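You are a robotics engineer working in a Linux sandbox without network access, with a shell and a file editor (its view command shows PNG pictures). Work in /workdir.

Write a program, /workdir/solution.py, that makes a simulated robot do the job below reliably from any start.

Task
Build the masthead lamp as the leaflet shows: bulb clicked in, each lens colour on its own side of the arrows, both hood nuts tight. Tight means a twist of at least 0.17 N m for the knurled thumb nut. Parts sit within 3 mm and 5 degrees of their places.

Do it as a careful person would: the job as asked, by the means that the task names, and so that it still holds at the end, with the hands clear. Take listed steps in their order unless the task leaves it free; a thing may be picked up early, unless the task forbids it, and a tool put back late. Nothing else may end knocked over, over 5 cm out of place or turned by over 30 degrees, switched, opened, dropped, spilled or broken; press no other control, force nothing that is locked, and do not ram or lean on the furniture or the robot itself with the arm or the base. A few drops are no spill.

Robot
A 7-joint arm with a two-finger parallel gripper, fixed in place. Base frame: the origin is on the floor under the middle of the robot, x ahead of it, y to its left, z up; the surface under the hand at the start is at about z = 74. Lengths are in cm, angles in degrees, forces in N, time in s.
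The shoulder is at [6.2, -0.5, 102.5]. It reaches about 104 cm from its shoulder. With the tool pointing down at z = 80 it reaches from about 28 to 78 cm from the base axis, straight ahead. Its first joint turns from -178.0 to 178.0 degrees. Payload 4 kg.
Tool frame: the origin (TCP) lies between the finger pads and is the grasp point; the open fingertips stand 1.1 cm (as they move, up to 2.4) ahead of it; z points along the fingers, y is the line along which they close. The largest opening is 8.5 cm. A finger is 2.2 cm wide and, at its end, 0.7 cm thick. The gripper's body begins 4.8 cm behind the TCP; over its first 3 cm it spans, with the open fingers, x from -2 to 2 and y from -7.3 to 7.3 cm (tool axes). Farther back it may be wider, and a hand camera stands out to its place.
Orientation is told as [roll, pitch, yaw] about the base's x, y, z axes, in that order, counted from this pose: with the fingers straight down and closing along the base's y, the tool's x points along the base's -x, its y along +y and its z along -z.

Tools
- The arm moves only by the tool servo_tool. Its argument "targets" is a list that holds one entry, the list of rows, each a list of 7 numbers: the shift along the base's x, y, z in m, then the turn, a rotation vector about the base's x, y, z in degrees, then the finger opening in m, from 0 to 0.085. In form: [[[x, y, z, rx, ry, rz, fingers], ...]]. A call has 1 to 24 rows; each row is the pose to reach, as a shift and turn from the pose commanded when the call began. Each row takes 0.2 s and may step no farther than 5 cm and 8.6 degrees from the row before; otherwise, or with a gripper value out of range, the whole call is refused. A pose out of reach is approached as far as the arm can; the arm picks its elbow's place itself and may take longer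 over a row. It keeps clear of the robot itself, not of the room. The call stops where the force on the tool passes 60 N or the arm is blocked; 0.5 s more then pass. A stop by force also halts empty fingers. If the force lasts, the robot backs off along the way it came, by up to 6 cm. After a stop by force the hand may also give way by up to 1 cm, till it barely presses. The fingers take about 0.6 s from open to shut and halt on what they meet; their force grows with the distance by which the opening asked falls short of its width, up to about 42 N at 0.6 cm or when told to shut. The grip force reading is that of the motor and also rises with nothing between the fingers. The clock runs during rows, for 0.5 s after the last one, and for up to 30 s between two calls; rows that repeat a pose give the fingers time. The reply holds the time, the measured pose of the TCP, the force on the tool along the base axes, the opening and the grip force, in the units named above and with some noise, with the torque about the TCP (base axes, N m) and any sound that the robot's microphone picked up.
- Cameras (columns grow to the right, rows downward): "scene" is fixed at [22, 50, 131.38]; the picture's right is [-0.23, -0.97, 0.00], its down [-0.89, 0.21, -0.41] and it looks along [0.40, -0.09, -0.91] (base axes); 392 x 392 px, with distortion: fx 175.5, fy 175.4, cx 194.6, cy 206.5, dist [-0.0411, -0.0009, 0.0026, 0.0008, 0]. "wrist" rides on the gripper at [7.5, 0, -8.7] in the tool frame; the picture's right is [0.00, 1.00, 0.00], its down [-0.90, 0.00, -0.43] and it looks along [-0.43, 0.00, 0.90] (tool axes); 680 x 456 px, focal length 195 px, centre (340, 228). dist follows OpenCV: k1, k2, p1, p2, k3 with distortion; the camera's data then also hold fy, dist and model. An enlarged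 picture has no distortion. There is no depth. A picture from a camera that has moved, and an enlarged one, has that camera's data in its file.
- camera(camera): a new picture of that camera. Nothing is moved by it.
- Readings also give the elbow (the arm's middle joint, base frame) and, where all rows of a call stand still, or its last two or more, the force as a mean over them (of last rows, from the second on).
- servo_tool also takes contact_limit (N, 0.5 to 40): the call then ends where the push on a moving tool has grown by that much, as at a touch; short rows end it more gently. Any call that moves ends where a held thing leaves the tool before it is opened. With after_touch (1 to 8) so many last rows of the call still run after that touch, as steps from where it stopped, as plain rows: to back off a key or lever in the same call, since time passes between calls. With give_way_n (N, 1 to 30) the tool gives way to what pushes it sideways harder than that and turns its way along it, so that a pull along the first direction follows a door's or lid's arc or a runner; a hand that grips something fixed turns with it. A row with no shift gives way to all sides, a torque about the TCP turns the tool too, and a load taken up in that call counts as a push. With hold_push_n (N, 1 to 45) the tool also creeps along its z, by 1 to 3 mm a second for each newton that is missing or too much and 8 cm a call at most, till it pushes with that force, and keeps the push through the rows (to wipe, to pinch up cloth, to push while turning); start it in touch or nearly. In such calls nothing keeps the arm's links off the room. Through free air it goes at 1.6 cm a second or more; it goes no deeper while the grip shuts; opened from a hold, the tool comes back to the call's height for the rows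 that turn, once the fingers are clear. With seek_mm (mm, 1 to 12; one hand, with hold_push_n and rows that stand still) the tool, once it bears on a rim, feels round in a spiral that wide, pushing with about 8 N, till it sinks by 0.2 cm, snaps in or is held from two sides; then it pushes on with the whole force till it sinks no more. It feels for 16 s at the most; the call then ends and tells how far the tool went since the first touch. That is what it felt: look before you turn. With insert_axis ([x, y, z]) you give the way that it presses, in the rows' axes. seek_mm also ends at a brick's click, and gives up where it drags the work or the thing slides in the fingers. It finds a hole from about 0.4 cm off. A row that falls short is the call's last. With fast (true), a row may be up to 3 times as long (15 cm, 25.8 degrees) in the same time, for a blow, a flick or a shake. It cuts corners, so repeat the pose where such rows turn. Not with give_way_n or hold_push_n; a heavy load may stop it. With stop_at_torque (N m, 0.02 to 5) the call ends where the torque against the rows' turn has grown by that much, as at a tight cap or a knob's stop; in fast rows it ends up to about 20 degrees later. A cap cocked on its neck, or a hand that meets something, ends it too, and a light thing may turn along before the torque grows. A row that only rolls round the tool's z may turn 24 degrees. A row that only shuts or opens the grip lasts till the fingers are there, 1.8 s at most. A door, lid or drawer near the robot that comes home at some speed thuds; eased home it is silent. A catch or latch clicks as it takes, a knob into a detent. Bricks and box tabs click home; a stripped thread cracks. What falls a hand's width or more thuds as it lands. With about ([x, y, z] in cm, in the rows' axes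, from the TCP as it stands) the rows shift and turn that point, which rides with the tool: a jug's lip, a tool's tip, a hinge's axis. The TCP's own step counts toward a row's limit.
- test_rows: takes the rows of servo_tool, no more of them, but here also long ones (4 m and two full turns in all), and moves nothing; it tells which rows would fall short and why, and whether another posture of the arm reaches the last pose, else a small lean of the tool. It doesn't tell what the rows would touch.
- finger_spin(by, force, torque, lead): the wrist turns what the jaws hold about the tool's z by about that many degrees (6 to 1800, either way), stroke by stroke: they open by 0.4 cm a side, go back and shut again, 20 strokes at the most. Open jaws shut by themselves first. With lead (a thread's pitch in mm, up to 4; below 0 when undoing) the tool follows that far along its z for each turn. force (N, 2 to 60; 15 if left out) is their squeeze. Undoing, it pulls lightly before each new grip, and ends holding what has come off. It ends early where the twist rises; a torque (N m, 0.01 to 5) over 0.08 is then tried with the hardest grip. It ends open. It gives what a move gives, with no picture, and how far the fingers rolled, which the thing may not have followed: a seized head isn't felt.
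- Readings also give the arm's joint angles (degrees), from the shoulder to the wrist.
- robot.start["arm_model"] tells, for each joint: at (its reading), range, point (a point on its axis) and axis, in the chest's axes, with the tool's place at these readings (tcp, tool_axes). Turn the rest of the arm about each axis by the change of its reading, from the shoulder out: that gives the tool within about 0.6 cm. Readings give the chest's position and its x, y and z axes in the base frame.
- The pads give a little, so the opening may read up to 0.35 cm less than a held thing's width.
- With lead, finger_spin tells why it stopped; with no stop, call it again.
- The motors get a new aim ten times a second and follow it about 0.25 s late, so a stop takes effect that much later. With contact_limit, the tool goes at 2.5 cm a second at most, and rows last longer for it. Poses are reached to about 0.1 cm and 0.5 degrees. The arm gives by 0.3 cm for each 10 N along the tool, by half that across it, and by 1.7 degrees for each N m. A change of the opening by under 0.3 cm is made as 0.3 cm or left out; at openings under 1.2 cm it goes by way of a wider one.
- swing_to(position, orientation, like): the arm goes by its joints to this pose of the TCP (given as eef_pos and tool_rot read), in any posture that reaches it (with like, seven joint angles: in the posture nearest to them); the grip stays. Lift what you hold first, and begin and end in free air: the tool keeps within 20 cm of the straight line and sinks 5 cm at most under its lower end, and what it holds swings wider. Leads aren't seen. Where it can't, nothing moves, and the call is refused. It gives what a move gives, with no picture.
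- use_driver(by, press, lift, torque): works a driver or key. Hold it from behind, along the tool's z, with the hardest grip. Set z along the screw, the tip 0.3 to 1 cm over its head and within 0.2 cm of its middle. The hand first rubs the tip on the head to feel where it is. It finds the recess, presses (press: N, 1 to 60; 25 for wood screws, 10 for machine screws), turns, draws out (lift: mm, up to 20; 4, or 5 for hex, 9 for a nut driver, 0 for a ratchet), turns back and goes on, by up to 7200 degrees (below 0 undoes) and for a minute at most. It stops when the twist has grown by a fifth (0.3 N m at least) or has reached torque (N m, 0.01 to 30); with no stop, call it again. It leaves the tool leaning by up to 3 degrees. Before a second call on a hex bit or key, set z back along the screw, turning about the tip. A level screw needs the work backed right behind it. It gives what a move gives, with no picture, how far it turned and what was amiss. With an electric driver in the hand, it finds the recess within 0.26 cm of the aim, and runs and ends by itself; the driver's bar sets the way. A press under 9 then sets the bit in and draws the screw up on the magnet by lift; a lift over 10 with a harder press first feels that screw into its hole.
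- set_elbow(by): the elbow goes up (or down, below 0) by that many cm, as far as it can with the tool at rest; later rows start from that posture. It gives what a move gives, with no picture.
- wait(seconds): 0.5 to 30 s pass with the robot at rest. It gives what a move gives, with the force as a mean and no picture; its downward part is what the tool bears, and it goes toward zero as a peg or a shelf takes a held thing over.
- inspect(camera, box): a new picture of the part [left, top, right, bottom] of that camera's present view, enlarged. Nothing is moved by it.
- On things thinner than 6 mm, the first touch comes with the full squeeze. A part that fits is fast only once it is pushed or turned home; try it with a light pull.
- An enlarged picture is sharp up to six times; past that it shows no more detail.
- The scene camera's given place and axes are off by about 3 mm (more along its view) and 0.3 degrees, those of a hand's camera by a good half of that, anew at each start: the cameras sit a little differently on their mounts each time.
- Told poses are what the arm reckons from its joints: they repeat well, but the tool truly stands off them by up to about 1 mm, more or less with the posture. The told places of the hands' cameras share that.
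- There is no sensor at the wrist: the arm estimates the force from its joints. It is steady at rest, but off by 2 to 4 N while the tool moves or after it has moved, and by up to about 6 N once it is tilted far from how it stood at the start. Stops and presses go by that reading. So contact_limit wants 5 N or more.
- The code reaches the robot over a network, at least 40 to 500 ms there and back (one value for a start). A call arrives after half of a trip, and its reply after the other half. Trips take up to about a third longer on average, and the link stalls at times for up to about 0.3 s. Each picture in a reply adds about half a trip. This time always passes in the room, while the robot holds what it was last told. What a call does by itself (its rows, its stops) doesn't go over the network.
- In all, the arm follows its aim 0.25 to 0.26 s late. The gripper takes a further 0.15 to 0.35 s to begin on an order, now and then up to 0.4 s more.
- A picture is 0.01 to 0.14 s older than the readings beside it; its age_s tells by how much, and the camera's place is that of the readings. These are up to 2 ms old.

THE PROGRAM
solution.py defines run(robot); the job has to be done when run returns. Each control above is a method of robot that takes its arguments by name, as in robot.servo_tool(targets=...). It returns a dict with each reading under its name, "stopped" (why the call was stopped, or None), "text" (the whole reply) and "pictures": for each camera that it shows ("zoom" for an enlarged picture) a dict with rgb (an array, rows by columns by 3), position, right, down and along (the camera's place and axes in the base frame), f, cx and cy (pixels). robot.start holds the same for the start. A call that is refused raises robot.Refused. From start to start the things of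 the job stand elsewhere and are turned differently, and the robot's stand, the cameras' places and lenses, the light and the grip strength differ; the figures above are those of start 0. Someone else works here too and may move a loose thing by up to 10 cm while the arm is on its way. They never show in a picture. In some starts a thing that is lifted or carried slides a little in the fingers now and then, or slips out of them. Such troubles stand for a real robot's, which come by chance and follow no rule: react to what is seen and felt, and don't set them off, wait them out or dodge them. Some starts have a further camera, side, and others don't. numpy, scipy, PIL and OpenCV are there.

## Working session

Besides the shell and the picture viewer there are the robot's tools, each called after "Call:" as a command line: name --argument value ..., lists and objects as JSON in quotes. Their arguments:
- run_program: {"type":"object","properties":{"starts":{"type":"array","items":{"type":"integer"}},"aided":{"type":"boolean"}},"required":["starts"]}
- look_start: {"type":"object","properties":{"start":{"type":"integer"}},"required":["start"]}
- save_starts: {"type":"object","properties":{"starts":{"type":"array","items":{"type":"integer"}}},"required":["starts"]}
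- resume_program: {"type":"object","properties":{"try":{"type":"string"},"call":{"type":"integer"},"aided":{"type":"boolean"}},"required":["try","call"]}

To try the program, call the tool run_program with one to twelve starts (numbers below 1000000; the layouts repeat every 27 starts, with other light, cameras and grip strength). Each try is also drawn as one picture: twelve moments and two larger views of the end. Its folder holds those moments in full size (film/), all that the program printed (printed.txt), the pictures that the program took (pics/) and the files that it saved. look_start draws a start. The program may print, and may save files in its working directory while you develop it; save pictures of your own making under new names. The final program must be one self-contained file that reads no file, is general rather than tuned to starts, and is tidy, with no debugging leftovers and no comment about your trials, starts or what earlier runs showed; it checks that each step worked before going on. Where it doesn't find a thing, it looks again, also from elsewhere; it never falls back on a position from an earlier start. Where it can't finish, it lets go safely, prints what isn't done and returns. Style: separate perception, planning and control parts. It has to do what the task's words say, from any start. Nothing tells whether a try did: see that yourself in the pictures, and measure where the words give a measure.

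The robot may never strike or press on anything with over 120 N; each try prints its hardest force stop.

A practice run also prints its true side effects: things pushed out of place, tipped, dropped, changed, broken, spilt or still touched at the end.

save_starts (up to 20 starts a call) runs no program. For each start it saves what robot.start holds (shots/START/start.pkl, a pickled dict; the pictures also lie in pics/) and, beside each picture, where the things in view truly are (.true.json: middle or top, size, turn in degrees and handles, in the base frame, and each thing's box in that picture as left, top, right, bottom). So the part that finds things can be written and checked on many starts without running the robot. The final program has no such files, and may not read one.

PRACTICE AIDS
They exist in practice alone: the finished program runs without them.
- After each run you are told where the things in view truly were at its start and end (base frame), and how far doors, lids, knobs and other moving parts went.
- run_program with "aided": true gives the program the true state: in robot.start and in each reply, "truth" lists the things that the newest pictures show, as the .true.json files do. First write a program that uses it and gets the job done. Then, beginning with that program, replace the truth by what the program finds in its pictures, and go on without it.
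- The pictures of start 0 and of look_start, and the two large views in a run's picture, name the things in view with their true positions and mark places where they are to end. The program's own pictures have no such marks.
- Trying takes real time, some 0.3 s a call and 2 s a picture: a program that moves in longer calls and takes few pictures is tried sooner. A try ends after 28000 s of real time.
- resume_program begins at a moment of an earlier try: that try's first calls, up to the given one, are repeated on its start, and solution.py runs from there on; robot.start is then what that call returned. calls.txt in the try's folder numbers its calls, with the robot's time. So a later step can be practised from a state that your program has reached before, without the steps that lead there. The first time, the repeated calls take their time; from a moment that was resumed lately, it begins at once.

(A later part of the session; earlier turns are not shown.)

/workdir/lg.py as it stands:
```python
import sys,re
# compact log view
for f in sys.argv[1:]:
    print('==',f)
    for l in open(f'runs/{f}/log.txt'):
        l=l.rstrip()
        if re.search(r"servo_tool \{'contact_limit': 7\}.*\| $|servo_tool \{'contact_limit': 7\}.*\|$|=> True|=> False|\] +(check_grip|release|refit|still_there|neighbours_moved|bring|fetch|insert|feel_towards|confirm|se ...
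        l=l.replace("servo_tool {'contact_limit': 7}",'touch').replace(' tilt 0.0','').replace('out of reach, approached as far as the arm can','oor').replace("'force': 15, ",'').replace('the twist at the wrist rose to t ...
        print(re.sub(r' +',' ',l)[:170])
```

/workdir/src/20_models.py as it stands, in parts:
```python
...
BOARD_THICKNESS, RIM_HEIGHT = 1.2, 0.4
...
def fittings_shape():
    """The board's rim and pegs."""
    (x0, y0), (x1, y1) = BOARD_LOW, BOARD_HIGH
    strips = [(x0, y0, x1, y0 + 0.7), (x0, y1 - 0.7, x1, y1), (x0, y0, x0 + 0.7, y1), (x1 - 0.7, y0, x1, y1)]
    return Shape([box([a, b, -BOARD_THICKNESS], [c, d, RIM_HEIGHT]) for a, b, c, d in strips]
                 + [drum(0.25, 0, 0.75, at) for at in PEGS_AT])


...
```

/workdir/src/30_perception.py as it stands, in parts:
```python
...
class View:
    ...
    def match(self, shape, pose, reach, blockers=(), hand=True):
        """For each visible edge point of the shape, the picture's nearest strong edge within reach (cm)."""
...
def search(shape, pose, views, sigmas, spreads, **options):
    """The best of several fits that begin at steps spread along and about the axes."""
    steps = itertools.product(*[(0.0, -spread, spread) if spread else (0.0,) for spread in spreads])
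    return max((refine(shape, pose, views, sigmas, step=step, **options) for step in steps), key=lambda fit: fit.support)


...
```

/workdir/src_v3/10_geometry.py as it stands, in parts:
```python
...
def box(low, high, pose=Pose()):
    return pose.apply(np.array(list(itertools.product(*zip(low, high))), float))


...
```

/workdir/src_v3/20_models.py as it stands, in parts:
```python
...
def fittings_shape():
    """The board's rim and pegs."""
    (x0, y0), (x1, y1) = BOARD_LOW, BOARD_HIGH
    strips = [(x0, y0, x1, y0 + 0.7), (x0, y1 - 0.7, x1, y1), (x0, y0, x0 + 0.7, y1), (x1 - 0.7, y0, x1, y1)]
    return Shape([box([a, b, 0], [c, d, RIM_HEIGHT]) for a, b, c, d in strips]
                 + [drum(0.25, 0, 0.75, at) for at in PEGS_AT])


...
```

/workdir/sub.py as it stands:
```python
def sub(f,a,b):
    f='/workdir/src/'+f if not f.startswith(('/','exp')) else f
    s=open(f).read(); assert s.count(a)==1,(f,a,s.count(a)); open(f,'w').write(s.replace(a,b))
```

Call:
run_program --starts '[100,101,102,103,104,105,106,107,108,109,110,111]'

```text
start 100: the program ran to its end; ended at 884 s after 272 calls; force stops 0; side effects: none; picture: runs/036_start100/film.png
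truly, at the start (base frame, cm): red sector lens middle [47.0, 40.0, 78.2], turned 84.0 degrees; green sector lens middle [6.5, 66.2, 78.2], turned 60.0 degrees; white sector lens middle [23.8, 61.3, 78.2], turned -159.0 degrees; lamp hood middle [47.8, 22.2, 76.8], turned 16.0 degrees; masthead bulb middle [16.8, 52.3, 76.2], turned -126.0 degrees; knurled thumb nut middle [17.9, 73.9, 75.9], turned -60.0 degrees; knurled thumb nut middle [14.0, 71.1, 75.9], turned -57.0 degrees; masthead lamp base middle [37.8, 52.0, 81.1], turned -45.0 degrees
truly, at the end (base frame, cm): green sector lens middle [34.4, 52.7, 82.2], turned 169.0 degrees; white sector lens middle [40.1, 54.3, 82.2], turned 45.0 degrees; lamp hood middle [37.2, 51.5, 86.8], turned -45.0 degrees; knurled thumb nut middle [43.2, 49.8, 86.4], turned -105.0 degrees; knurled thumb nut middle [35.6, 57.4, 86.4], turned 157.0 degrees; masthead lamp base middle [37.8, 52.0, 81.1], turned -45.0 degrees; lamp work board middle [35.7, 49.9, 75.1], turned -45.0 degrees; masthead lamp leaflet middle [62.6, 63.7, 87.3], turned -43.0 degrees
173 Trouble: the nut is not between the fingers.
The lamp is built.

start 101: the program ran to its end; ended at 803 s after 227 calls; force stops 0; side effects: none; picture: runs/036_start101/film.png
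truly, at the start (base frame, cm): red sector lens middle [76.6, 18.1, 78.2], turned -27.0 degrees; green sector lens middle [15.5, 57.5, 78.2], turned 36.0 degrees; white sector lens middle [24.8, 62.0, 78.2], turned -130.0 degrees; lamp hood middle [57.3, 9.5, 76.8], turned -20.0 degrees; masthead bulb middle [22.2, 35.8, 76.2], turned -82.0 degrees; knurled thumb nut middle [11.8, 46.7, 75.9], turned 157.0 degrees
truly, at the end (base frame, cm): red sector lens middle [45.6, 34.3, 82.2], turned -79.0 degrees; lamp hood middle [44.3, 37.2, 86.8], turned -45.0 degrees; knurled thumb nut middle [42.7, 43.2, 86.4], turned -159.0 degrees; knurled thumb nut middle [50.3, 35.6, 86.4], turned 33.0 degrees; masthead lamp base middle [44.9, 37.8, 81.1], turned -45.0 degrees; lamp work board middle [42.8, 35.7, 75.1], turned -45.0 degrees; masthead lamp leaflet middle [67.6, 53.3, 87.3], turned -43.0 degrees
The lamp is built.

start 102: the program ran to its end; ended at 808 s after 224 calls; force stops 0; side effects: none; picture: runs/036_start102/film.png
truly, at the start (base frame, cm): red sector lens middle [46.3, 36.6, 78.2], turned 42.0 degrees; green sector lens middle [19.4, 66.5, 78.2], turned 169.0 degrees; white sector lens middle [8.9, 58.1, 78.2], turned 177.0 degrees; lamp hood middle [54.2, 25.0, 76.8], turned 131.0 degrees; masthead bulb middle [64.5, 28.6, 76.2], turned 84.0 degrees; knurled thumb nut middle [20.1, 45.3, 75.9], turned 30.0 degrees; masthead lamp base middle [37.8, 52.0, 81.1], turned -45.0 degrees; lamp work board middle [35.7, 49.9, 75.1], turned -45.0 degrees
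truly, at the end (base frame, cm): red sector lens middle [38.5, 48.5, 82.2], turned -79.0 degrees; lamp hood middle [37.2, 51.4, 86.8], turned -45.0 degrees; knurled thumb nut middle [43.2, 49.8, 86.4], turned 73.0 degrees; knurled thumb nut middle [35.6, 57.3, 86.4], turned 161.0 degrees; masthead lamp base middle [37.8, 52.0, 81.1], turned -45.0 degrees; lamp work board middle [35.7, 49.9, 75.1], turned -45.0 degrees; masthead lamp leaflet middle [53.7, 76.7, 87.3], turned -37.0 degrees
The lamp is built.

start 103: the program ran to its end; ended at 885 s after 251 calls; force stops 0; side effects: none; picture: runs/036_start103/film.png
truly, at the start (base frame, cm): red sector lens middle [76.1, 26.5, 78.2], turned 155.0 degrees; green sector lens middle [17.8, 53.7, 78.2], turned -128.0 degrees; white sector lens middle [35.9, 53.0, 78.2], turned 177.0 degrees; lamp hood middle [67.8, 16.9, 76.8], turned -54.0 degrees; masthead bulb middle [47.3, 31.6, 76.2], turned 102.0 degrees; knurled thumb nut middle [27.8, 44.1, 75.9], turned -139.0 degrees; knurled thumb nut middle [38.0, 38.9, 75.9], turned 79.0 degrees; masthead lamp base middle [52.0, 44.9, 81.1], turned -45.0 degrees; lamp work board middle [49.8, 42.8, 75.1], turned -45.0 degrees
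truly, at the end (base frame, cm): green sector lens middle [48.6, 45.6, 82.2], turned 169.0 degrees; lamp hood middle [51.4, 44.3, 86.8], turned -44.0 degrees; knurled thumb nut middle [49.8, 50.3, 86.4], turned -103.0 degrees; knurled thumb nut middle [57.3, 42.7, 86.4], turned 77.0 degrees; masthead lamp base middle [52.0, 44.9, 81.1], turned -45.0 degrees; lamp work board middle [49.8, 42.8, 75.1], turned -45.0 degrees; masthead lamp leaflet middle [70.6, 61.6, 87.3], turned -46.0 degrees
163 Trouble: the part slipped out of the fingers.
The lamp is built.

start 104: the program ran to its end; ended at 774 s after 221 calls; force stops 0; side effects: none; picture: runs/036_start104/film.png
truly, at the start (base frame, cm): red sector lens middle [51.8, 20.3, 78.2], turned -95.0 degrees; green sector lens middle [35.2, 45.2, 78.2], turned -157.0 degrees; white sector lens middle [17.2, 53.8, 78.2], turned 82.0 degrees; lamp hood middle [65.9, 9.9, 76.8], turned -61.0 degrees; masthead bulb middle [36.9, 24.6, 76.2], turned 125.0 degrees; knurled thumb nut middle [19.0, 42.1, 75.9], turned 140.0 degrees; knurled thumb nut middle [29.6, 49.2, 75.9], turned 90.0 degrees; masthead lamp base middle [48.4, 34.3, 81.1], turned -45.0 degrees; lamp work board middle [46.3, 32.2, 75.1], turned -45.0 degrees
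truly, at the end (base frame, cm): green sector lens middle [45.0, 34.9, 82.2], turned 168.0 degrees; lamp hood middle [47.8, 33.8, 86.8], turned -45.0 degrees; knurled thumb nut middle [46.2, 39.7, 86.4], turned -12.0 degrees; knurled thumb nut middle [53.8, 32.1, 86.4], turned 72.0 degrees; masthead lamp base middle [48.4, 34.3, 81.1], turned -45.0 degrees; lamp work board middle [46.3, 32.2, 75.1], turned -45.0 degrees; masthead lamp leaflet middle [67.2, 54.3, 87.3], turned -49.0 degrees
The lamp is built.

start 105: the program ran to its end; ended at 862 s after 239 calls; force stops 0; side effects: none; picture: runs/036_start105/film.png
truly, at the start (base frame, cm): red sector lens middle [61.9, 26.5, 78.2], turned 155.0 degrees; green sector lens middle [13.4, 67.9, 78.2], turned 34.0 degrees; white sector lens middle [27.1, 35.9, 78.2], turned -67.0 degrees; lamp hood middle [48.3, 20.9, 76.8], turned 151.0 degrees; masthead bulb middle [39.0, 30.7, 76.2], turned -177.0 degrees; knurled thumb nut middle [16.0, 55.4, 75.9], turned -112.0 degrees; knurled thumb nut middle [24.9, 56.3, 75.9], turned -141.0 degrees
truly, at the end (base frame, cm): green sector lens middle [34.4, 45.6, 82.2], turned 169.0 degrees; lamp hood middle [37.2, 44.3, 86.8], turned -45.0 degrees; knurled thumb nut middle [35.6, 50.3, 86.4], turned -17.0 degrees; knurled thumb nut middle [43.2, 42.7, 86.4], turned -161.0 degrees; masthead lamp base middle [37.8, 44.9, 81.1], turned -45.0 degrees; lamp work board middle [35.7, 42.8, 75.1], turned -45.0 degrees; masthead lamp leaflet middle [60.5, 60.3, 87.3], turned -42.0 degrees
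The lamp is built.

start 106: the program ran to its end; ended at 740 s after 219 calls; force stops 0; side effects: none; picture: runs/036_start106/film.png
truly, at the start (base frame, cm): red sector lens middle [57.5, -20.1, 78.2], turned 110.0 degrees; green sector lens middle [49.0, 44.5, 78.2], turned 103.0 degrees; white sector lens middle [37.6, 42.4, 78.2], turned -176.0 degrees; lamp hood middle [42.9, -19.3, 76.8], turned 160.0 degrees; masthead bulb middle [53.0, -7.5, 76.2], turned -159.0 degrees; knurled thumb nut middle [36.6, 1.8, 75.9], turned -18.0 degrees; knurled thumb nut middle [38.7, 30.1, 75.9], turned 82.0 degrees; masthead lamp base middle [53.5, 10.0, 81.1], turned -90.0 degrees; lamp work board middle [50.5, 10.0, 75.1], turned -90.0 degrees
truly, at the end (base frame, cm): green sector lens middle [51.5, 12.9, 82.2], turned 124.0 degrees; lamp hood middle [52.6, 10.0, 86.8], turned -90.0 degrees; knurled thumb nut middle [55.7, 4.6, 86.4], turned -93.0 degrees; knurled thumb nut middle [55.7, 15.4, 86.4], turned 179.0 degrees; masthead lamp base middle [53.5, 10.0, 81.1], turned -90.0 degrees; lamp work board middle [50.5, 10.0, 75.1], turned -90.0 degrees; masthead lamp leaflet middle [82.2, 6.8, 87.3], turned -100.0 degrees
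The lamp is built.

start 107: the program ran to its end; ended at 803 s after 230 calls; force stops 0; side effects: none; picture: runs/036_start107/film.png
truly, at the start (base frame, cm): red sector lens middle [41.4, 32.7, 78.2], turned 142.0 degrees; green sector lens middle [7.0, 43.4, 78.2], turned -119.0 degrees; white sector lens middle [13.0, 69.8, 78.2], turned 40.0 degrees; lamp hood middle [43.9, 20.0, 76.8], turned 35.0 degrees; masthead bulb middle [27.7, 33.2, 76.2], turned 164.0 degrees; knurled thumb nut middle [0.3, 68.3, 75.9], turned -120.0 degrees; knurled thumb nut middle [6.3, 66.9, 75.9], turned 176.0 degrees; masthead lamp base middle [30.7, 44.9, 81.1], turned -45.0 degrees; lamp work board middle [28.6, 42.8, 75.1], turned -45.0 degrees
truly, at the end (base frame, cm): white sector lens middle [33.0, 47.1, 82.2], turned 45.0 degrees; lamp hood middle [30.1, 44.3, 86.8], turned -45.0 degrees; knurled thumb nut middle [28.5, 50.3, 86.4], turned -165.0 degrees; knurled thumb nut middle [36.1, 42.7, 86.4], turned 138.0 degrees; masthead lamp base middle [30.7, 44.9, 81.1], turned -45.0 degrees; lamp work board middle [28.6, 42.8, 75.1], turned -45.0 degrees; masthead lamp leaflet middle [49.7, 67.5, 87.3], turned -58.0 degrees
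31 Trouble: the bulb is not between the fingers.
The lamp is built.

start 108: the program ran to its end; ended at 764 s after 220 calls; force stops 0; side effects: none; picture: runs/036_start108/film.png
truly, at the start (base frame, cm): red sector lens middle [81.2, 20.8, 78.2], turned 141.0 degrees; green sector lens middle [19.4, 63.4, 78.2], turned -88.0 degrees; white sector lens middle [24.5, 41.7, 78.2], turned -117.0 degrees; lamp hood middle [65.6, 14.6, 76.8], turned -55.0 degrees; masthead bulb middle [47.6, 20.3, 76.3], turned 34.0 degrees; knurled thumb nut middle [31.4, 31.7, 75.9], turned 146.0 degrees; knurled thumb nut middle [17.7, 49.8, 75.9], turned 95.0 degrees; masthead lamp base middle [48.4, 41.4, 81.1], turned -45.0 degrees; lamp work board middle [46.3, 39.2, 75.1], turned -45.0 degrees
truly, at the end (base frame, cm): red sector lens middle [49.1, 38.0, 82.2], turned -79.0 degrees; green sector lens middle [45.0, 42.1, 82.2], turned 169.0 degrees; white sector lens middle [50.7, 43.7, 82.2], turned 45.0 degrees; lamp hood middle [47.9, 40.9, 86.8], turned -45.0 degrees; knurled thumb nut middle [46.2, 46.7, 86.4], turned 32.0 degrees; knurled thumb nut middle [53.8, 39.2, 86.4], turned 48.0 degrees; masthead lamp base middle [48.4, 41.4, 81.1], turned -45.0 degrees; lamp work board middle [46.3, 39.2, 75.1], turned -45.0 degrees; masthead lamp leaflet middle [70.1, 60.4, 87.3], turned -39.0 degrees
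The lamp is built.

start 109: the program ran to its end; ended at 810 s after 243 calls; force stops 0; side effects: none; picture: runs/036_start109/film.png
truly, at the start (base frame, cm): red sector lens middle [44.2, 35.4, 78.2], turned -69.0 degrees; green sector lens middle [15.7, 59.9, 78.2], turned 82.0 degrees; white sector lens middle [3.8, 61.4, 78.2], turned -7.0 degrees; lamp hood middle [50.2, 22.8, 76.8], turned -142.0 degrees; masthead bulb middle [34.3, 28.7, 76.2], turned 69.0 degrees; knurled thumb nut middle [22.5, 53.0, 75.9], turned -45.0 degrees; knurled thumb nut middle [10.9, 48.1, 75.9], turned 2.0 degrees; masthead lamp base middle [34.3, 48.5, 81.1], turned -45.0 degrees; lamp work board middle [32.2, 46.3, 75.1], turned -45.0 degrees
truly, at the end (base frame, cm): red sector lens middle [35.0, 45.0, 82.2], turned -79.0 degrees; green sector lens middle [30.8, 49.1, 82.2], turned 169.0 degrees; white sector lens middle [36.6, 50.7, 82.2], turned 45.0 degrees; lamp hood middle [33.7, 47.9, 86.8], turned -45.0 degrees; masthead bulb middle [34.3, 48.5, 82.2], turned 114.0 degrees; knurled thumb nut middle [32.1, 53.8, 86.4], turned -75.0 degrees; knurled thumb nut middle [39.6, 46.2, 86.4], turned -65.0 degrees; masthead lamp base middle [34.3, 48.5, 81.1], turned -45.0 degrees; lamp work board middle [32.2, 46.3, 75.1], turned -45.0 degrees; masthead lamp leaflet middle [57.2, 66.6, 87.3], turned -57.0 degrees
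155 Trouble: the part slipped out of the fingers.
The lamp is built.

start 110: the program ran to its end; ended at 804 s after 225 calls; force stops 0; side effects: none; picture: runs/036_start110/film.png
truly, at the start (base frame, cm): red sector lens middle [57.8, 34.0, 78.2], turned 51.0 degrees; green sector lens middle [10.0, 58.1, 78.2], turned 42.0 degrees; white sector lens middle [20.9, 68.4, 78.2], turned -78.0 degrees; lamp hood middle [53.8, 19.0, 76.8], turned -155.0 degrees; masthead bulb middle [25.3, 44.0, 76.2], turned 97.0 degrees; knurled thumb nut middle [30.0, 39.4, 75.9], turned 58.0 degrees; knurled thumb nut middle [25.5, 58.6, 75.9], turned -120.0 degrees; masthead lamp base middle [41.3, 48.5, 81.1], turned -45.0 degrees; lamp work board middle [39.2, 46.3, 75.1], turned -45.0 degrees
truly, at the end (base frame, cm): red sector lens middle [42.0, 45.0, 82.2], turned -79.0 degrees; lamp hood middle [40.8, 47.9, 86.8], turned -44.0 degrees; knurled thumb nut middle [46.7, 46.2, 86.4], turned 44.0 degrees; knurled thumb nut middle [39.1, 53.8, 86.4], turned -24.0 degrees; masthead lamp base middle [41.3, 48.5, 81.1], turned -45.0 degrees; lamp work board middle [39.2, 46.3, 75.1], turned -45.0 degrees; masthead lamp leaflet middle [59.6, 70.3, 87.3], turned -36.0 degrees
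160 Trouble: the fingers met something on their way to the nut.
The lamp is built.

start 111: the program ran to its end; ended at 740 s after 204 calls; force stops 0; side effects: none; picture: runs/036_start111/film.png
truly, at the start (base frame, cm): red sector lens middle [65.5, 30.0, 78.2], turned 155.0 degrees; green sector lens middle [10.8, 68.4, 78.2], turned 84.0 degrees; white sector lens middle [17.8, 73.8, 78.2], turned -142.0 degrees; lamp hood middle [52.2, 23.5, 76.8], turned 130.0 degrees; masthead bulb middle [41.0, 32.1, 76.2], turned 131.0 degrees; knurled thumb nut middle [22.2, 65.5, 75.9], turned 173.0 degrees; knurled thumb nut middle [8.0, 60.0, 75.9], turned 115.0 degrees; masthead lamp base middle [41.3, 48.5, 81.1], turned -45.0 degrees; lamp work board middle [39.2, 46.3, 75.1], turned -45.0 degrees; masthead lamp leaflet middle [63.3, 66.7, 87.3], turned -46.0 degrees
truly, at the end (base frame, cm): green sector lens middle [37.9, 49.2, 82.2], turned 168.0 degrees; lamp hood middle [40.8, 47.9, 86.8], turned -45.0 degrees; knurled thumb nut middle [46.7, 46.2, 86.4], turned 150.0 degrees; knurled thumb nut middle [39.1, 53.8, 86.4], turned -165.0 degrees; masthead lamp base middle [41.3, 48.5, 81.1], turned -45.0 degrees; lamp work board middle [39.2, 46.3, 75.1], turned -45.0 degrees; masthead lamp leaflet middle [63.3, 66.7, 87.3], turned -46.0 degrees
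The lamp is built.
```

```bash
cd /workdir && for r in 036_start110 036_start100 036_start107 036_start103 036_start109; do python3 lg.py $r | grep -B5 -A12 MISHAP | cut -c1-165; echo; done; python3 lg.py 031_start8 | head -30 | cut -c1-150
```

```text
[155 306s] choose -> ['G(tilt 0 cost 0.0 op 3.9)', 'P([-2.22 5.37 11.05] 0.0)'] 0.4s
[157 310s] find nut ('0.84/115', 'P([14.36 -1.6 0. ] -3.5)')
[158 310s] refine NUT 0.82/115 d(tool) [-0.02 0.02 -0. ] [0. 0. 0.]
[158 310s] take nut G(tilt 0 cost 0.0 op 3.9)
[160 314s] > touch at [14.33 -1.55 13.38] F [0.6, -0.4, 0.0] w 3.89 | stopped in row 7: touch
[160 316s] MISHAP the fingers met something on their way to the nut
[160 316s] recover
[162 318s] start_nut nut 112.50
[162 318s] choose -> ['G(tilt 0 cost 0.0 op 3.9)', 'P([-2.22 5.37 11.05] 0.0)'] 0.3s
[164 319s] find nut ('0.83/115', 'P([14.38 -1.62 0. ] -4.0)')
[165 319s] refine NUT 0.82/115 d(tool) [-0.01 0.01 -0. ] [-0. 0. 0.]
[165 319s] take nut G(tilt 0 cost 0.0 op 3.9)
[169 330s] refine NUT 0.84/114 d(tool) [ 0.02 0.02 -0. ] [ 0. -0. -0.]
[173 337s] fingers NUT 0.70/77 d(tool) [ 0.01 -0.05 0.01] [-0.01 -0.1 -0.01]
[176 341s] refine LAMP 0.76/143 d(tool) [-0.04 -0.04 0. ] [ 0. -0. 0.09]
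[177 343s] => -0.04
[178 345s] => 0.01
[179 345s] > finger_spin {'by': 360, 'torque': 0.3, 'lead': 1.0} at [-2.25 5.34 13.62] F [1.8, 1.1, 1.7] w 3.51 | fingers rolled: 360.0 ; strokes: 4

[167 331s] detour -> ['G(tilt 12 cost 1.0 op 3.9)', 'P([ 13. -24. 0.] 5.0)'] 0.6s
[169 335s] find nut ('0.85/114', 'P([ -1.41 -29.61 0. ] 9.2)')
[170 335s] refine NUT 0.71/115 d(tool) [ 0.05 -0.03 0.01] [-0. 0. 0.]
[170 335s] take nut G(tilt 12 cost 1.0 op 3.9)
[173 342s] refine NUT 0.12/113 d(tool) [ 0.04 -0.01 0.01] [-0. 0. 0.]
[173 342s] MISHAP the nut is not between the fingers
[173 342s] recover
[175 346s] start_nut nut 112.50
[175 346s] choose -> None 0.2s
[175 346s] detour -> ['G(tilt 12 cost 1.0 op 3.9)', 'P([ 13. -24. 0.] 5.0)'] 0.6s
[177 347s] find nut None
[177 347s] seek nut
[177 347s] survey
[183 356s] find nut ('0.83/149', 'P([ -8.47 -34.01 0. ] 5.0)')
[183 356s] find nut ('0.81/232', 'P([ 3.27 -30.31 0. ] -10.3)')
[183 356s] choose -> None 0.2s
[183 356s] detour -> ['G(tilt 24 cost 2.0 op 3.9)', 'P([ 13. -24. 0.] 5.0)'] 1.0s
[186 374s] find nut ('0.83/114', 'P([ -8.43 -34.01 0. ] 9.1)')

[26 79s] find bulb ('0.85/170', 'P([9.44 8.29 1.08] -61.2 tilt 90.0)')
[27 79s] refine HOOD 0.77/197 d(tool) [0.11 0.14 0.1 ] [-0.14 0. 0.14]
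[27 79s] refine SIDE_LENS 0.91/82 d(tool) [0.12 0.11 0.12] [-0.36 0. 0.37]
[27 79s] take bulb G(tilt 45 cost 0.0 op 3.5)
[31 89s] refine BULB 0.18/160 d(tool) [0. 0.03 0. ] [ 0.05 0. -0.05]
[31 89s] MISHAP the bulb is not between the fingers
[31 89s] recover
[33 93s] fit_bulb
[33 93s] choose -> ['G(tilt 45 cost 0.0 op 3.5)', 'P([ 9. 16. 0.] 135.0)'] 0.1s
[35 94s] find bulb None
[35 94s] seek bulb
[35 94s] survey
[41 106s] find hood ('0.82/397', 'P([ 8.24 25.99 0. ] 79.7)')
[41 106s] find red lens ('0.87/194', 'P([ 0.68 19.61 0. ] -82.5)')
[41 106s] find green lens ('0.82/243', 'P([ 14.44 -16.65 0. ] 16.2)')
[41 106s] find white lens ('0.80/170', 'P([ -1.88 -30.42 0. ] 174.0)')
[41 106s] find bulb ('0.71/537', 'P([13.8 2.98 1.08] -56.6 tilt 90.0)')
[41 106s] find nut ('0.72/231', 'P([ 1.72 -32.78 0. ] -8.9)')

[156 327s] choose -> ['G(tilt 0 cost 0.0 op 4.4)', 'P([0. 0. 9.9] -0.0)'] 0.1s
[158 330s] find hood ('0.83/188', 'P([ 7.81 31.22 0. ] -9.4)')
[158 330s] take hood G(tilt 0 cost 0.0 op 4.4)
[161 335s] refine HOOD 0.82/174 d(tool) [ 0.01 -0. 0. ] [ 0. -0. -0.02]
[163 338s] > servo_tool {} at [ 7.77 31.18 11.26] F [1.2, 0.3, 1.0] w 0.0 | stopped in row 8: the held thing left the tool; the commanded pose is now the measured on
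[163 340s] MISHAP the part slipped out of the fingers
[163 340s] recover
[165 343s] fit_hood
[165 343s] seek hood
[165 343s] survey
[171 352s] find hood ('0.77/393', 'P([ 7.66 31.23 0. ] -9.4)')
[171 352s] find nut ('0.78/348', 'P([14.07 -5.61 0. ] -2.7)')
[171 352s] find nut ('0.74/297', 'P([ 17.66 -16.5 0. ] 4.8)')
[171 352s] choose -> ['G(tilt 0 cost 0.0 op 4.4)', 'P([0. 0. 9.9] -0.0)'] 0.0s
[173 373s] find hood ('0.81/187', 'P([ 7.72 31.27 0. ] -9.4)')
[173 373s] take hood G(tilt 0 cost 0.0 op 4.4)
[176 379s] refine HOOD 0.84/174 d(tool) [ 0. -0.02 -0. ] [ 0. 0. -0.03]
[180 386s] fingers HOOD 0.80/149 d(tool) [-0. 0.01 0.04] [ 0.13 -0. 0.07]

[147 275s] choose -> ['G(tilt 0 cost 0.0 op 4.4)', 'P([0. 0. 9.9] -0.0)'] 0.1s
[150 286s] find hood ('0.85/186', 'P([ 7.01 30.21 0. ] -96.6)')
[150 286s] take hood G(tilt 0 cost 0.0 op 4.4)
[153 291s] refine HOOD 0.83/178 d(tool) [ 0.03 0.01 -0. ] [-0. -0. -0.04]
[155 292s] > servo_tool {} at [ 7.04 30.2 8.74] F [0.4, -0.5, -1.2] w 0.0 | stopped in row 6: the held thing left the tool; the commanded pose is now the measured on
[155 294s] MISHAP the part slipped out of the fingers
[155 294s] recover
[158 297s] fit_hood
[158 297s] seek hood
[158 297s] survey
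[164 305s] find hood ('0.79/398', 'P([ 6.99 30.22 0. ] -96.7)')
[164 305s] find nut ('0.82/292', 'P([ 16.76 -16.32 0. ] 2.8)')
[164 305s] find nut ('0.78/297', 'P([ 5.07 -11.48 0. ] -4.5)')
[164 305s] choose -> ['G(tilt 0 cost 0.0 op 4.4)', 'P([0. 0. 9.9] -0.0)'] 0.1s
[166 326s] find hood ('0.85/186', 'P([ 7.03 30.28 0. ] -96.7)')
[166 326s] take hood G(tilt 0 cost 0.0 op 4.4)
[169 331s] refine HOOD 0.82/177 d(tool) [-0. -0. -0.] [-0. 0. -0.03]
[173 340s] fingers HOOD 0.85/169 d(tool) [-0.01 0.02 0.03] [-0.02 -0.13 -0.02]

== 031_start8
[0 0s] get_ready
[0 0s] find_bench
[4 9s] lamp [37.93 37.96 75.22]
[4 9s] calibrate_camera
[16 30s] calib [-0.1 0.05 -0.05] 0.77 [37.94 37.82 75.19] -135.01672754290385
[16 30s] survey
[22 43s] find hood ('0.79/395', 'P([ 7.94 27.47 0. ] 3.0)')
[22 43s] find red lens ('0.87/212', 'P([ 9.29 14.85 0. ] -97.4)')
[22 43s] find green lens ('0.85/213', 'P([ 14.67 -28.11 0. ] 25.8)')
[22 43s] find white lens ('0.85/270', 'P([19.66 -0.27 0. ] 160.2)')
[22 43s] find bulb ('0.73/260', 'P([ 0.37 36. 1.08] 153.0 tilt 90.0)')
[22 43s] find nut ('0.83/230', 'P([-13.06 -24.17 0. ] 1.2)')
[22 43s] find nut ('0.75/231', 'P([ 8.94 -16.18 0. ] 7.3)')
[22 43s] fit_bulb
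[22 43s] choose -> None 0.0s
[22 43s] detour -> ['G(tilt 90 cost 0.8 op 3.5)', 'P([-6.03 27.97 1.05] 63.0 tilt 90.0)'] 1.0s
[24 77s] find bulb ('0.86/156', 'P([ 0.38 35.91 1.08] 153.2 tilt 90.0)')
[25 77s] refine HOOD 0.69/61 d(tool) [-0.08 -0.06 -0. ] [-0. -0. 0.25]
[25 77s] take bulb G(tilt 90 cost 0.8 op 3.5)
[28 84s] refine BULB 0.83/148 d(tool) [ 0.03 -0.02 -0. ] [-0. -0. 0.2]
[29 86s] lower P([-6.03 27.97 1.05] 63.0 tilt 90.0)
[32 92s] fingers BULB 0.86/98 d(tool) [-0.18 -0.04 -0.01] [ 0.17 -0.37 0.24]
[35 97s] > touch at [-4.59 30.73 2.9 ] F [0.1, 0.7, -0.8] w 2.03 | stopped in row 11: touch
[35 100s] => -0.05
[37 104s] choose -> ['G(tilt 45 cost 0.0 op 3.5)', 'P([ 9. 16. 0.] -150.0)'] 0.1s
[40 112s] find bulb ('0.86/160', 'P([-6.02 27.94 1.05] 63.0 tilt 90.0)')
[41 112s] refine HOOD 0.69/99 d(tool) [0.05 0. 0.05] [ 0.02 -0. -0.02]
[41 112s] refine SIDE_LENS 0.81/112 d(tool) [-0.04 0.12 -0.04] [-0.3 0. 0.3]
[41 112s] take bulb G(tilt 45 cost 0.0 op 3.5)
```

```bash
cd /workdir && python3 - <<'E'
from sub import sub
sub('20_models.py',"box([a, b, -BOARD_THICKNESS], [c, d, RIM_HEIGHT])","box([a, b, 0], [c, d, RIM_HEIGHT])")
E
cat t16.py; nproc; python3 t16.py 031 036 2>&1 | tail -22
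```

```text
# offline replay of the first survey of each run
from core import *
from multiprocessing import Pool
def one(run):
    st=pickle.load(open(sorted(glob.glob(f'runs/{run}/state*.pkl'))[0],'rb')); lamp=Pose(*st['lamp'])
    class R_: start=pickle.load(open('shots/0/start.pkl','rb'))
    B=Builder(R_); B.bench=Bench(B.model,lamp,B.parts)
    views=[load(f)[0] for f in sorted(glob.glob(f'runs/{run}/o*survey.pkl'))[:3]]
    out=''; t0=time.process_time()
    old=[p[0] and Pose(*p[0]) for p in st['parts']]
    for i,part in enumerate(B.parts):
        fit=find_part(part,views,lamp,BOARD_LOW,BOARD_HIGH,0.25,B.bench.things(),st['grey']); part.pose=fit and fit.pose
        d=min([np.linalg.norm(o.p-fit.pose.p) for o in old if o]) if fit else 0
        out+=(f' {fit.support:.2f}r{[r is part.rest for r in part.rests].index(True)}'+(f'(d{d:.1f})' if d>0.25 else '')) if fit else ' NONE'
    return f'{run} {out} {time.process_time()-t0:.0f}s'
if __name__=='__main__':
    runs=[d[5:] for p in sys.argv[1:] for d in sorted(glob.glob(f'runs/{p}_start*'))]
    for l in Pool(os.cpu_count()).imap(one,runs): print(l,flush=True)
2
031_start17  0.77r0 0.76r0 0.85r0 0.79r0 0.69r1 0.79r0 0.77r0 40s
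031_start18  0.81r0 0.90r0 0.90r0 0.82r0 0.78r1 0.85r0 0.82r0 38s
031_start20  0.80r0 0.89r0 0.77r0 0.82r0 0.74r1 0.80r0 0.75r0 34s
031_start21  0.77r0 0.74r0 0.82r0 0.85r0 0.75r1 0.80r0 0.76r0 34s
031_start23  0.70r0 0.67r0 0.83r0 0.77r0 0.74r1 0.74r0 0.71r0 39s
031_start24  0.76r0 0.76r0 0.77r0 0.78r0 0.71r1 0.76r0 0.74r0 37s
031_start25  0.79r0 0.77r0 0.75r0 0.77r0 0.75r1 0.78r0 0.78r0 38s
031_start3  0.80r0 0.83r0 0.84r0 0.81r0 0.79r1 0.83r0 0.76r0 37s
031_start8  0.79r0 0.87r0 0.85r0 0.85r0 0.73r1 0.83r0 0.75r0 31s
036_start100  0.81r0 0.90r0 0.84r0 0.87r0 0.79r1 0.83r0 0.83r0 32s
036_start101  0.83r0 0.90r0 0.81r0 0.86r0 0.80r1 0.82r0 0.78r0 38s
036_start102  0.81r0 0.75r0 0.89r0 0.83r0 0.77r1 0.79r0 0.79r0 32s
036_start103  0.80r0 0.81r0 0.87r0 0.81r0 0.60r1 0.78r0 0.77r0 37s
036_start104  0.75r0 0.76r0 0.82r0 0.83r0 0.79r1 0.75r0 0.75r0 34s
036_start105  0.79r0 0.88r0 0.79r0 0.82r0 0.79r1 0.83r0 0.80r0 34s
036_start106  0.67r0 0.65r0 0.77r0 0.78r0 0.76r1 0.77r0 0.76r0 36s
036_start107  0.79r0 0.85r0 0.80r0 0.82r0 0.76r1 0.76r0 0.72r0 29s
036_start108  0.77r0 0.87r0 0.77r0 0.80r0 0.69r1 0.75r0 0.74r0 38s
036_start109  0.80r0 0.84r0 0.83r0 0.82r0 0.75r1 0.81r0 0.77r0 35s
036_start110  0.77r0 0.79r0 0.85r0 0.85r0 0.69r1 0.77r0 0.76r0 34s
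036_start111  0.82r0 0.85r0 0.85r0 0.77r0 0.70r1 0.83r0 0.79r0 33s
```

```bash
cd /workdir; echo "--- clicks"; grep -H "heard: snap" runs/03[16]_*/log.txt | sed -E 's/runs\/([^/]*).*F (\[[^]]*\]).*/\1 \2/' | tr '\n' ';'; echo; echo "--- arm presses / reach"; grep -H -i "hardest press\|out of reach" runs/03[16]_*/log.txt | grep -v set_elbow | cut -c1-220 | head; echo "--- insert touches per run"; for d in runs/03[16]_*; do echo -n "$(basename $d):$(grep -c ' feel_towards' $d/log.txt)/$(grep -c ' insert ' $d/log.txt) "; done; echo; echo "--- last spin of each nut"; grep -h -A0 "finger_spin" runs/03[16]_*/log.txt | grep -i "torque asked" | sed -E "s/.*'torque': ([0-9.]*).*rolled: ([0-9.-]*).*/\1:\2/" | tr '\n' ' '; echo; grep -h finger_spin runs/03[16]_*/log.txt | grep stopped | grep -v "torque asked" | cut -c1-220 | head
```

```text
--- clicks
031_start17 [-2.4, -2.2, 34.8];031_start18 [-0.1, -1.2, 16.8];031_start20 [-2.1, -2.3, 27.9];031_start21 [-1.5, -3.5, 23.1];031_start23 [-0.7, 0.1, 19.7];031_start24 [-1.5, -0.2, 19.5];031_start25 [-3.5, -2.2, 30.9];031_start3 [-1.3, -2.5, 33.3];031_start8 [-3.6, -3.1, 32.7];036_start100 [-2.4, -3.2, 33.8];036_start101 [-0.7, -1.4, 24.6];036_start102 [-0.5, -1.6, 30.8];036_start103 [-2.0, -3.3, 32.3];036_start104 [-2.5, -2.2, 27.0];036_start105 [-1.4, -1.6, 34.5];036_start106 [-3.0, -1.8, 27.0];036_start107 [1.3, -6.4, 28.3];036_start108 [-3.8, -0.4, 22.5];036_start109 [-1.0, -2.5, 23.4];036_start110 [-0.4, -0.6, 32.6];036_start111 [-1.4, -4.0, 18.7];
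--- arm presses / reach
--- insert touches per run
031_start17:20/8 031_start18:29/11 031_start20:20/8 031_start21:20/8 031_start23:19/8 031_start24:27/9 031_start25:20/8 031_start3:19/8 031_start8:21/8 036_start100:22/8 036_start101:20/8 036_start102:20/8 036_start103:20/9 036_start104:23/8 036_start105:21/8 036_start106:20/8 036_start107:19/8 036_start108:21/8 036_start109:20/9 036_start110:19/8 036_start111:19/8 
--- last spin of each nut
0.3:365.0 0.3:2.0 0.3:372.0 0.3:1.0 0.3:349.0 0.3:1.0 0.3:372.0 0.3:1.0 0.3:380.0 0.3:1.0 0.3:253.0 0.3:1.0 0.3:226.0 0.3:2.0 0.3:352.0 0.3:1.0 0.3:365.0 0.3:0.0 0.3:263.0 0.3:2.0 0.3:364.0 0.3:2.0 0.3:243.0 0.3:2.0 0.3:384.0 0.3:60.0 0.3:1.0 0.3:356.0 0.3:1.0 0.3:380.0 0.3:2.0 0.3:361.0 0.3:2.0 0.3:230.0 0.3:2.0 0.3:366.0 0.3:2.0 0.3:354.0 0.3:1.0 0.3:223.0 0.3:2.0 0.3:355.0 0.3:1.0 0.3:364.0 0.3:1.0 0.3:251.0 0.3:2.0 0.3:352.0 0.3:1.0 0.3:355.0 0.3:1.0 0.3:233.0 0.3:91.0 0.3:1.0 0.3:359.0 0.3:2.0 0.3:263.0 0.3:2.0 0.3:364.0 0.3:1.0 0.3:371.0 0.3:2.0 0.3:358.0 0.3:2.0 0.3:356.0 0.3:2.0 0.3:349.0 0.3:1.0 0.3:243.0 0.3:71.0 0.3:1.0 0.3:364.0 0.3:2.0 0.3:243.0 0.3:1.0 0.3:316.0 0.3:2.0 0.3:361.0 0.3:2.0 0.3:251.0 0.3:167.0 0.3:1.0 0.3:341.0 0.3:2.0 0.3:380.0 0.3:1.0 0.3:362.0 0.3:1.0 
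```

```bash
cd /workdir && cat > t22.py <<'E'
import re,glob,collections,numpy as np,sys
R=collections.defaultdict(list)
for f in sorted(sum([glob.glob(f'runs/{p}_*/log.txt') for p in sys.argv[1:]],[])):
    L=open(f).read().split('\n')
    for i,l in enumerate(L):
        m=re.search(r'\] +confirm (\w+( lens)?)',l)
        if m:
            s=next(x for x in L[i:] if ' search ' in x)
            sup=float(re.search(r' (\d\.\d\d)/',s).group(1))
            v=[np.array(x.split(),float) for x in re.findall(r'\[([-0-9. ]+)\]',s)[-2:]]
            R['confirm '+m.group(1)].append((sup,np.linalg.norm(v[0]),np.linalg.norm(v[1])))
        m=re.search(r'fingers (\w+) (\d\.\d\d)/',l)
        if m: R['fingers '+m.group(1)].append((float(m.group(2)),0,0))
        m=re.search(r'calib .*\] (\d\.\d\d) \[',l)
        if m: R['calib'].append((float(m.group(1)),0,0))
for k,v in sorted(R.items()):
    v=np.array(v); print(k,len(v),'support min',np.sort(v[:,0])[:3],'max shift %.2f turn %.1f'%(v[:,1].max(),v[:,2].max()))
E
python3 t22.py 031 036
```

```text
calib 21 support min [0.74 0.75 0.76] max shift 0.00 turn 0.0
confirm bulb 21 support min [0.83 0.83 0.84] max shift 0.63 turn 2.6
confirm green lens 21 support min [0.88 0.88 0.88] max shift 0.19 turn 1.5
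confirm hood 21 support min [0.74 0.76 0.77] max shift 0.12 turn 0.5
confirm nut 42 support min [0.81 0.81 0.82] max shift 0.13 turn 1.5
confirm red lens 21 support min [0.82 0.83 0.83] max shift 0.23 turn 1.6
confirm white lens 21 support min [0.81 0.83 0.84] max shift 0.16 turn 1.5
fingers BULB 59 support min [0.75 0.76 0.76] max shift 0.00 turn 0.0
fingers HOOD 21 support min [0.75 0.78 0.79] max shift 0.00 turn 0.0
fingers NUT 56 support min [0.69 0.7  0.7 ] max shift 0.00 turn 0.0
fingers SIDE_LENS 43 support min [0.78 0.79 0.79] max shift 0.00 turn 0.0
fingers STERN_LENS 22 support min [0.8  0.81 0.82] max shift 0.00 turn 0.0
```

```bash
cd /workdir && cat > t23.py <<'E'
import re,glob,numpy as np,sys
for f in sorted(sum([glob.glob(f'runs/{p}_*/log.txt') for p in sys.argv[1:]],[])):
    L=open(f).read().split('\n'); ev=[]; step=''
    for i,l in enumerate(L):
        m=re.match(r'\[(\d+) \d+s\] (fit_\w+ ?\w*|start_nut|click)',l)
        if m: step=m.group(2)
        if 'MISHAP' in l: ev.append(step.strip()+':'+('slip' if 'slipped' in l else 'gone' if 'between' in l else l.split('MISHAP')[1][:25]))
        if 'still_there' in l:
            r=next(x for x in L[i:] if '=> ' in x and ('True' in x or 'False' in x))
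            if 'False' in r and not (ev and 'gone' in ev[-1]): ev.append(step.strip()+':away')
        if 'neighbours_moved' in l:
            r=next(x for x in L[i:] if '=> ' in x and ('True' in x or 'False' in x))
            if 'True' in r: ev.append(step.strip()+':neighbour')
    if ev: print(f[5:-8],ev[:7])
E
python3 t23.py 021 022 025 031 036
```

```text
021_start0 ['fit_bulb: the bulb does not sit in', 'fit_bulb: the bulb does not sit in', 'fit_bulb: the bulb does not sit in']
021_start7 ['fit_bulb: the bulb does not sit in', 'fit_bulb: the bulb does not sit in']
022_start16 ['fit_hood: the fingers met somethin', 'fit_hood:slip']
022_start22 ['fit_bulb: the bulb did not go into', 'start_nut:gone']
022_start26 ['start_nut:gone']
022_start3 ['click: the bulb did not click i', 'click: the bulb did not click i', 'click: the bulb did not click i', 'click: the bulb did not click i', 'click: the bulb did not click i', 'click: the bulb did not click i']
022_start6 ['fit_bulb: the bulb did not go into', 'fit_lens white:away', 'start_nut:away']
025_start10 ['fit_bulb:away', 'fit_bulb:away', 'fit_bulb:away', 'fit_bulb:away', 'fit_bulb:away', 'fit_bulb:away', 'fit_bulb:away']
025_start11 ['fit_lens red: the red lens did not go ']
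025_start13 ['fit_bulb:away', 'fit_hood:gone']
025_start14 ['fit_bulb:gone']
025_start15 ['fit_hood:slip']
025_start4 ['fit_bulb:away']
025_start5 ['fit_bulb:away', 'fit_bulb:away', 'fit_bulb:away', 'fit_bulb:away', 'fit_bulb:away', 'fit_bulb:away', 'fit_bulb:away']
025_start8 ['fit_bulb: the bulb was not found', 'fit_bulb: the bulb was not found', 'fit_bulb: the bulb was not found', 'fit_bulb: the bulb was not found', 'fit_bulb: the bulb was not found', 'fit_bulb: the bulb was not found']
031_start17 ['fit_lens red:neighbour']
031_start18 ['start_nut:slip', 'start_nut:gone', 'start_nut:slip', 'start_nut:away', 'start_nut:slip', 'start_nut:slip', 'start_nut:away']
031_start24 ['start_nut:gone', 'start_nut:slip']
031_start25 ['fit_lens white:away']
036_start100 ['start_nut:gone']
036_start101 ['fit_bulb:away', 'fit_bulb:away']
036_start103 ['fit_bulb:away', 'fit_hood:slip']
036_start107 ['fit_bulb:gone']
036_start109 ['fit_hood:slip']
036_start110 ['start_nut: the fingers met somethin']
```

```bash
cd /workdir && for r in 036_start101 036_start103 031_start17; do echo == $r; grep -B3 -A2 "=> False" runs/$r/log.txt | grep -A3 -B1 "still_there" | cut -c1-140 | head -24; done; python3 lg.py 036_start101 | sed -n '7,16p' | cut -c1-140;  python3 lg.py 036_start103 | sed -n '7,20p' | cut -c1-140
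```

```text
== 036_start101
[24 46s]   detour -> ['G(tilt 90 cost 0.8 op 3.5)', 'P([  2.61 -16.8    1.05] 52.4 tilt 90.0)'] 0.4s
[25 79s]   still_there bulb
[26 79s]    find bulb ('0.62/162', 'P([ 14.84 -13.18   1.08] 59.2 tilt 90.0)')
[26 79s]    => False
[26 79s]   choose -> None 0.0s
[26 79s]   detour -> ['G(tilt 90 cost 0.8 op 3.5)', 'P([  2.84 -16.95   1.05] 59.2 tilt 90.0)'] 0.2s
[27 82s]   still_there bulb
[28 82s]    find bulb ('0.67/183', 'P([ 15.04 -10.55   1.08] 57.5 tilt 90.0)')
[28 82s]    => False
[28 82s]   choose -> None 0.0s
== 036_start103
[22 42s]   choose -> ['G(tilt 45 cost 0.0 op 3.5)', 'P([ 9. 16.  0.] 120.0 tilt 0.0)'] 0.2s
[23 76s]   still_there bulb
[24 76s]    find bulb ('0.84/182', 'P([13.94  8.09  1.08] -123.2 tilt 90.0)')
[24 76s]    => False
[24 76s]   choose -> None 0.1s
== 031_start17
[17 32s] survey
[24 46s] find hood ('0.83/396', 'P([10.47 28.51 0. ] 25.1)')
[24 46s] find red lens ('0.90/112', 'P([-7.4 33.07 0. ] 108.1)')
[24 46s] find green lens ('0.81/154', 'P([ 10.36 -35.3 0. ] 170.2)')
[24 46s] find white lens ('0.86/155', 'P([ -6.11 -31.6 0. ] 4.7)')
[24 46s] find bulb ('0.80/503', 'P([ 16.04 -16.45 1.08] 52.4 tilt 90.0)')
[24 46s] find nut ('0.82/347', 'P([17.09 10.31 0. ] -7.1)')
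[24 46s] find nut ('0.78/232', 'P([ 17.08 -29.69 0. ] -4.3)')
[24 46s] fit_bulb
[24 46s] choose -> None 0.0s
[16 30s] survey
[22 42s] find hood ('0.80/393', 'P([ 7.76 31.18 0. ] -9.3)')
[22 42s] find red lens ('0.81/150', 'P([-5.22 33.39 0. ] -70.3)')
[22 42s] find green lens ('0.87/215', 'P([ 14.35 -30.7 0. ] 7.0)')
[22 42s] find white lens ('0.81/218', 'P([ 3.47 -14.71 0. ] -48.4)')
[22 42s] find bulb ('0.60/536', 'P([10.57 3.08 1.08] 54.7 tilt 90.0)')
[22 42s] find nut ('0.78/288', 'P([ 17.7 -16.52 0. ] 7.2)')
[22 42s] find nut ('0.77/347', 'P([14.08 -5.6 0. ] -10.6)')
[22 42s] fit_bulb
[22 42s] choose -> ['G(tilt 45 cost 0.0 op 3.5)', 'P([ 9. 16. 0.] 120.0)'] 0.2s
[24 76s] find bulb ('0.84/182', 'P([13.94 8.09 1.08] -123.2 tilt 90.0)')
[24 76s] choose -> None 0.1s
[24 76s] detour -> ['G(tilt 90 cost 0.0 op 3.5)', 'P([12.54 11.23 1.05] -78.2 tilt 90.0)'] 0.2s
[27 87s] find bulb ('0.86/180', 'P([14. 8.15 1.08] -123.3 tilt 90.0)')
```

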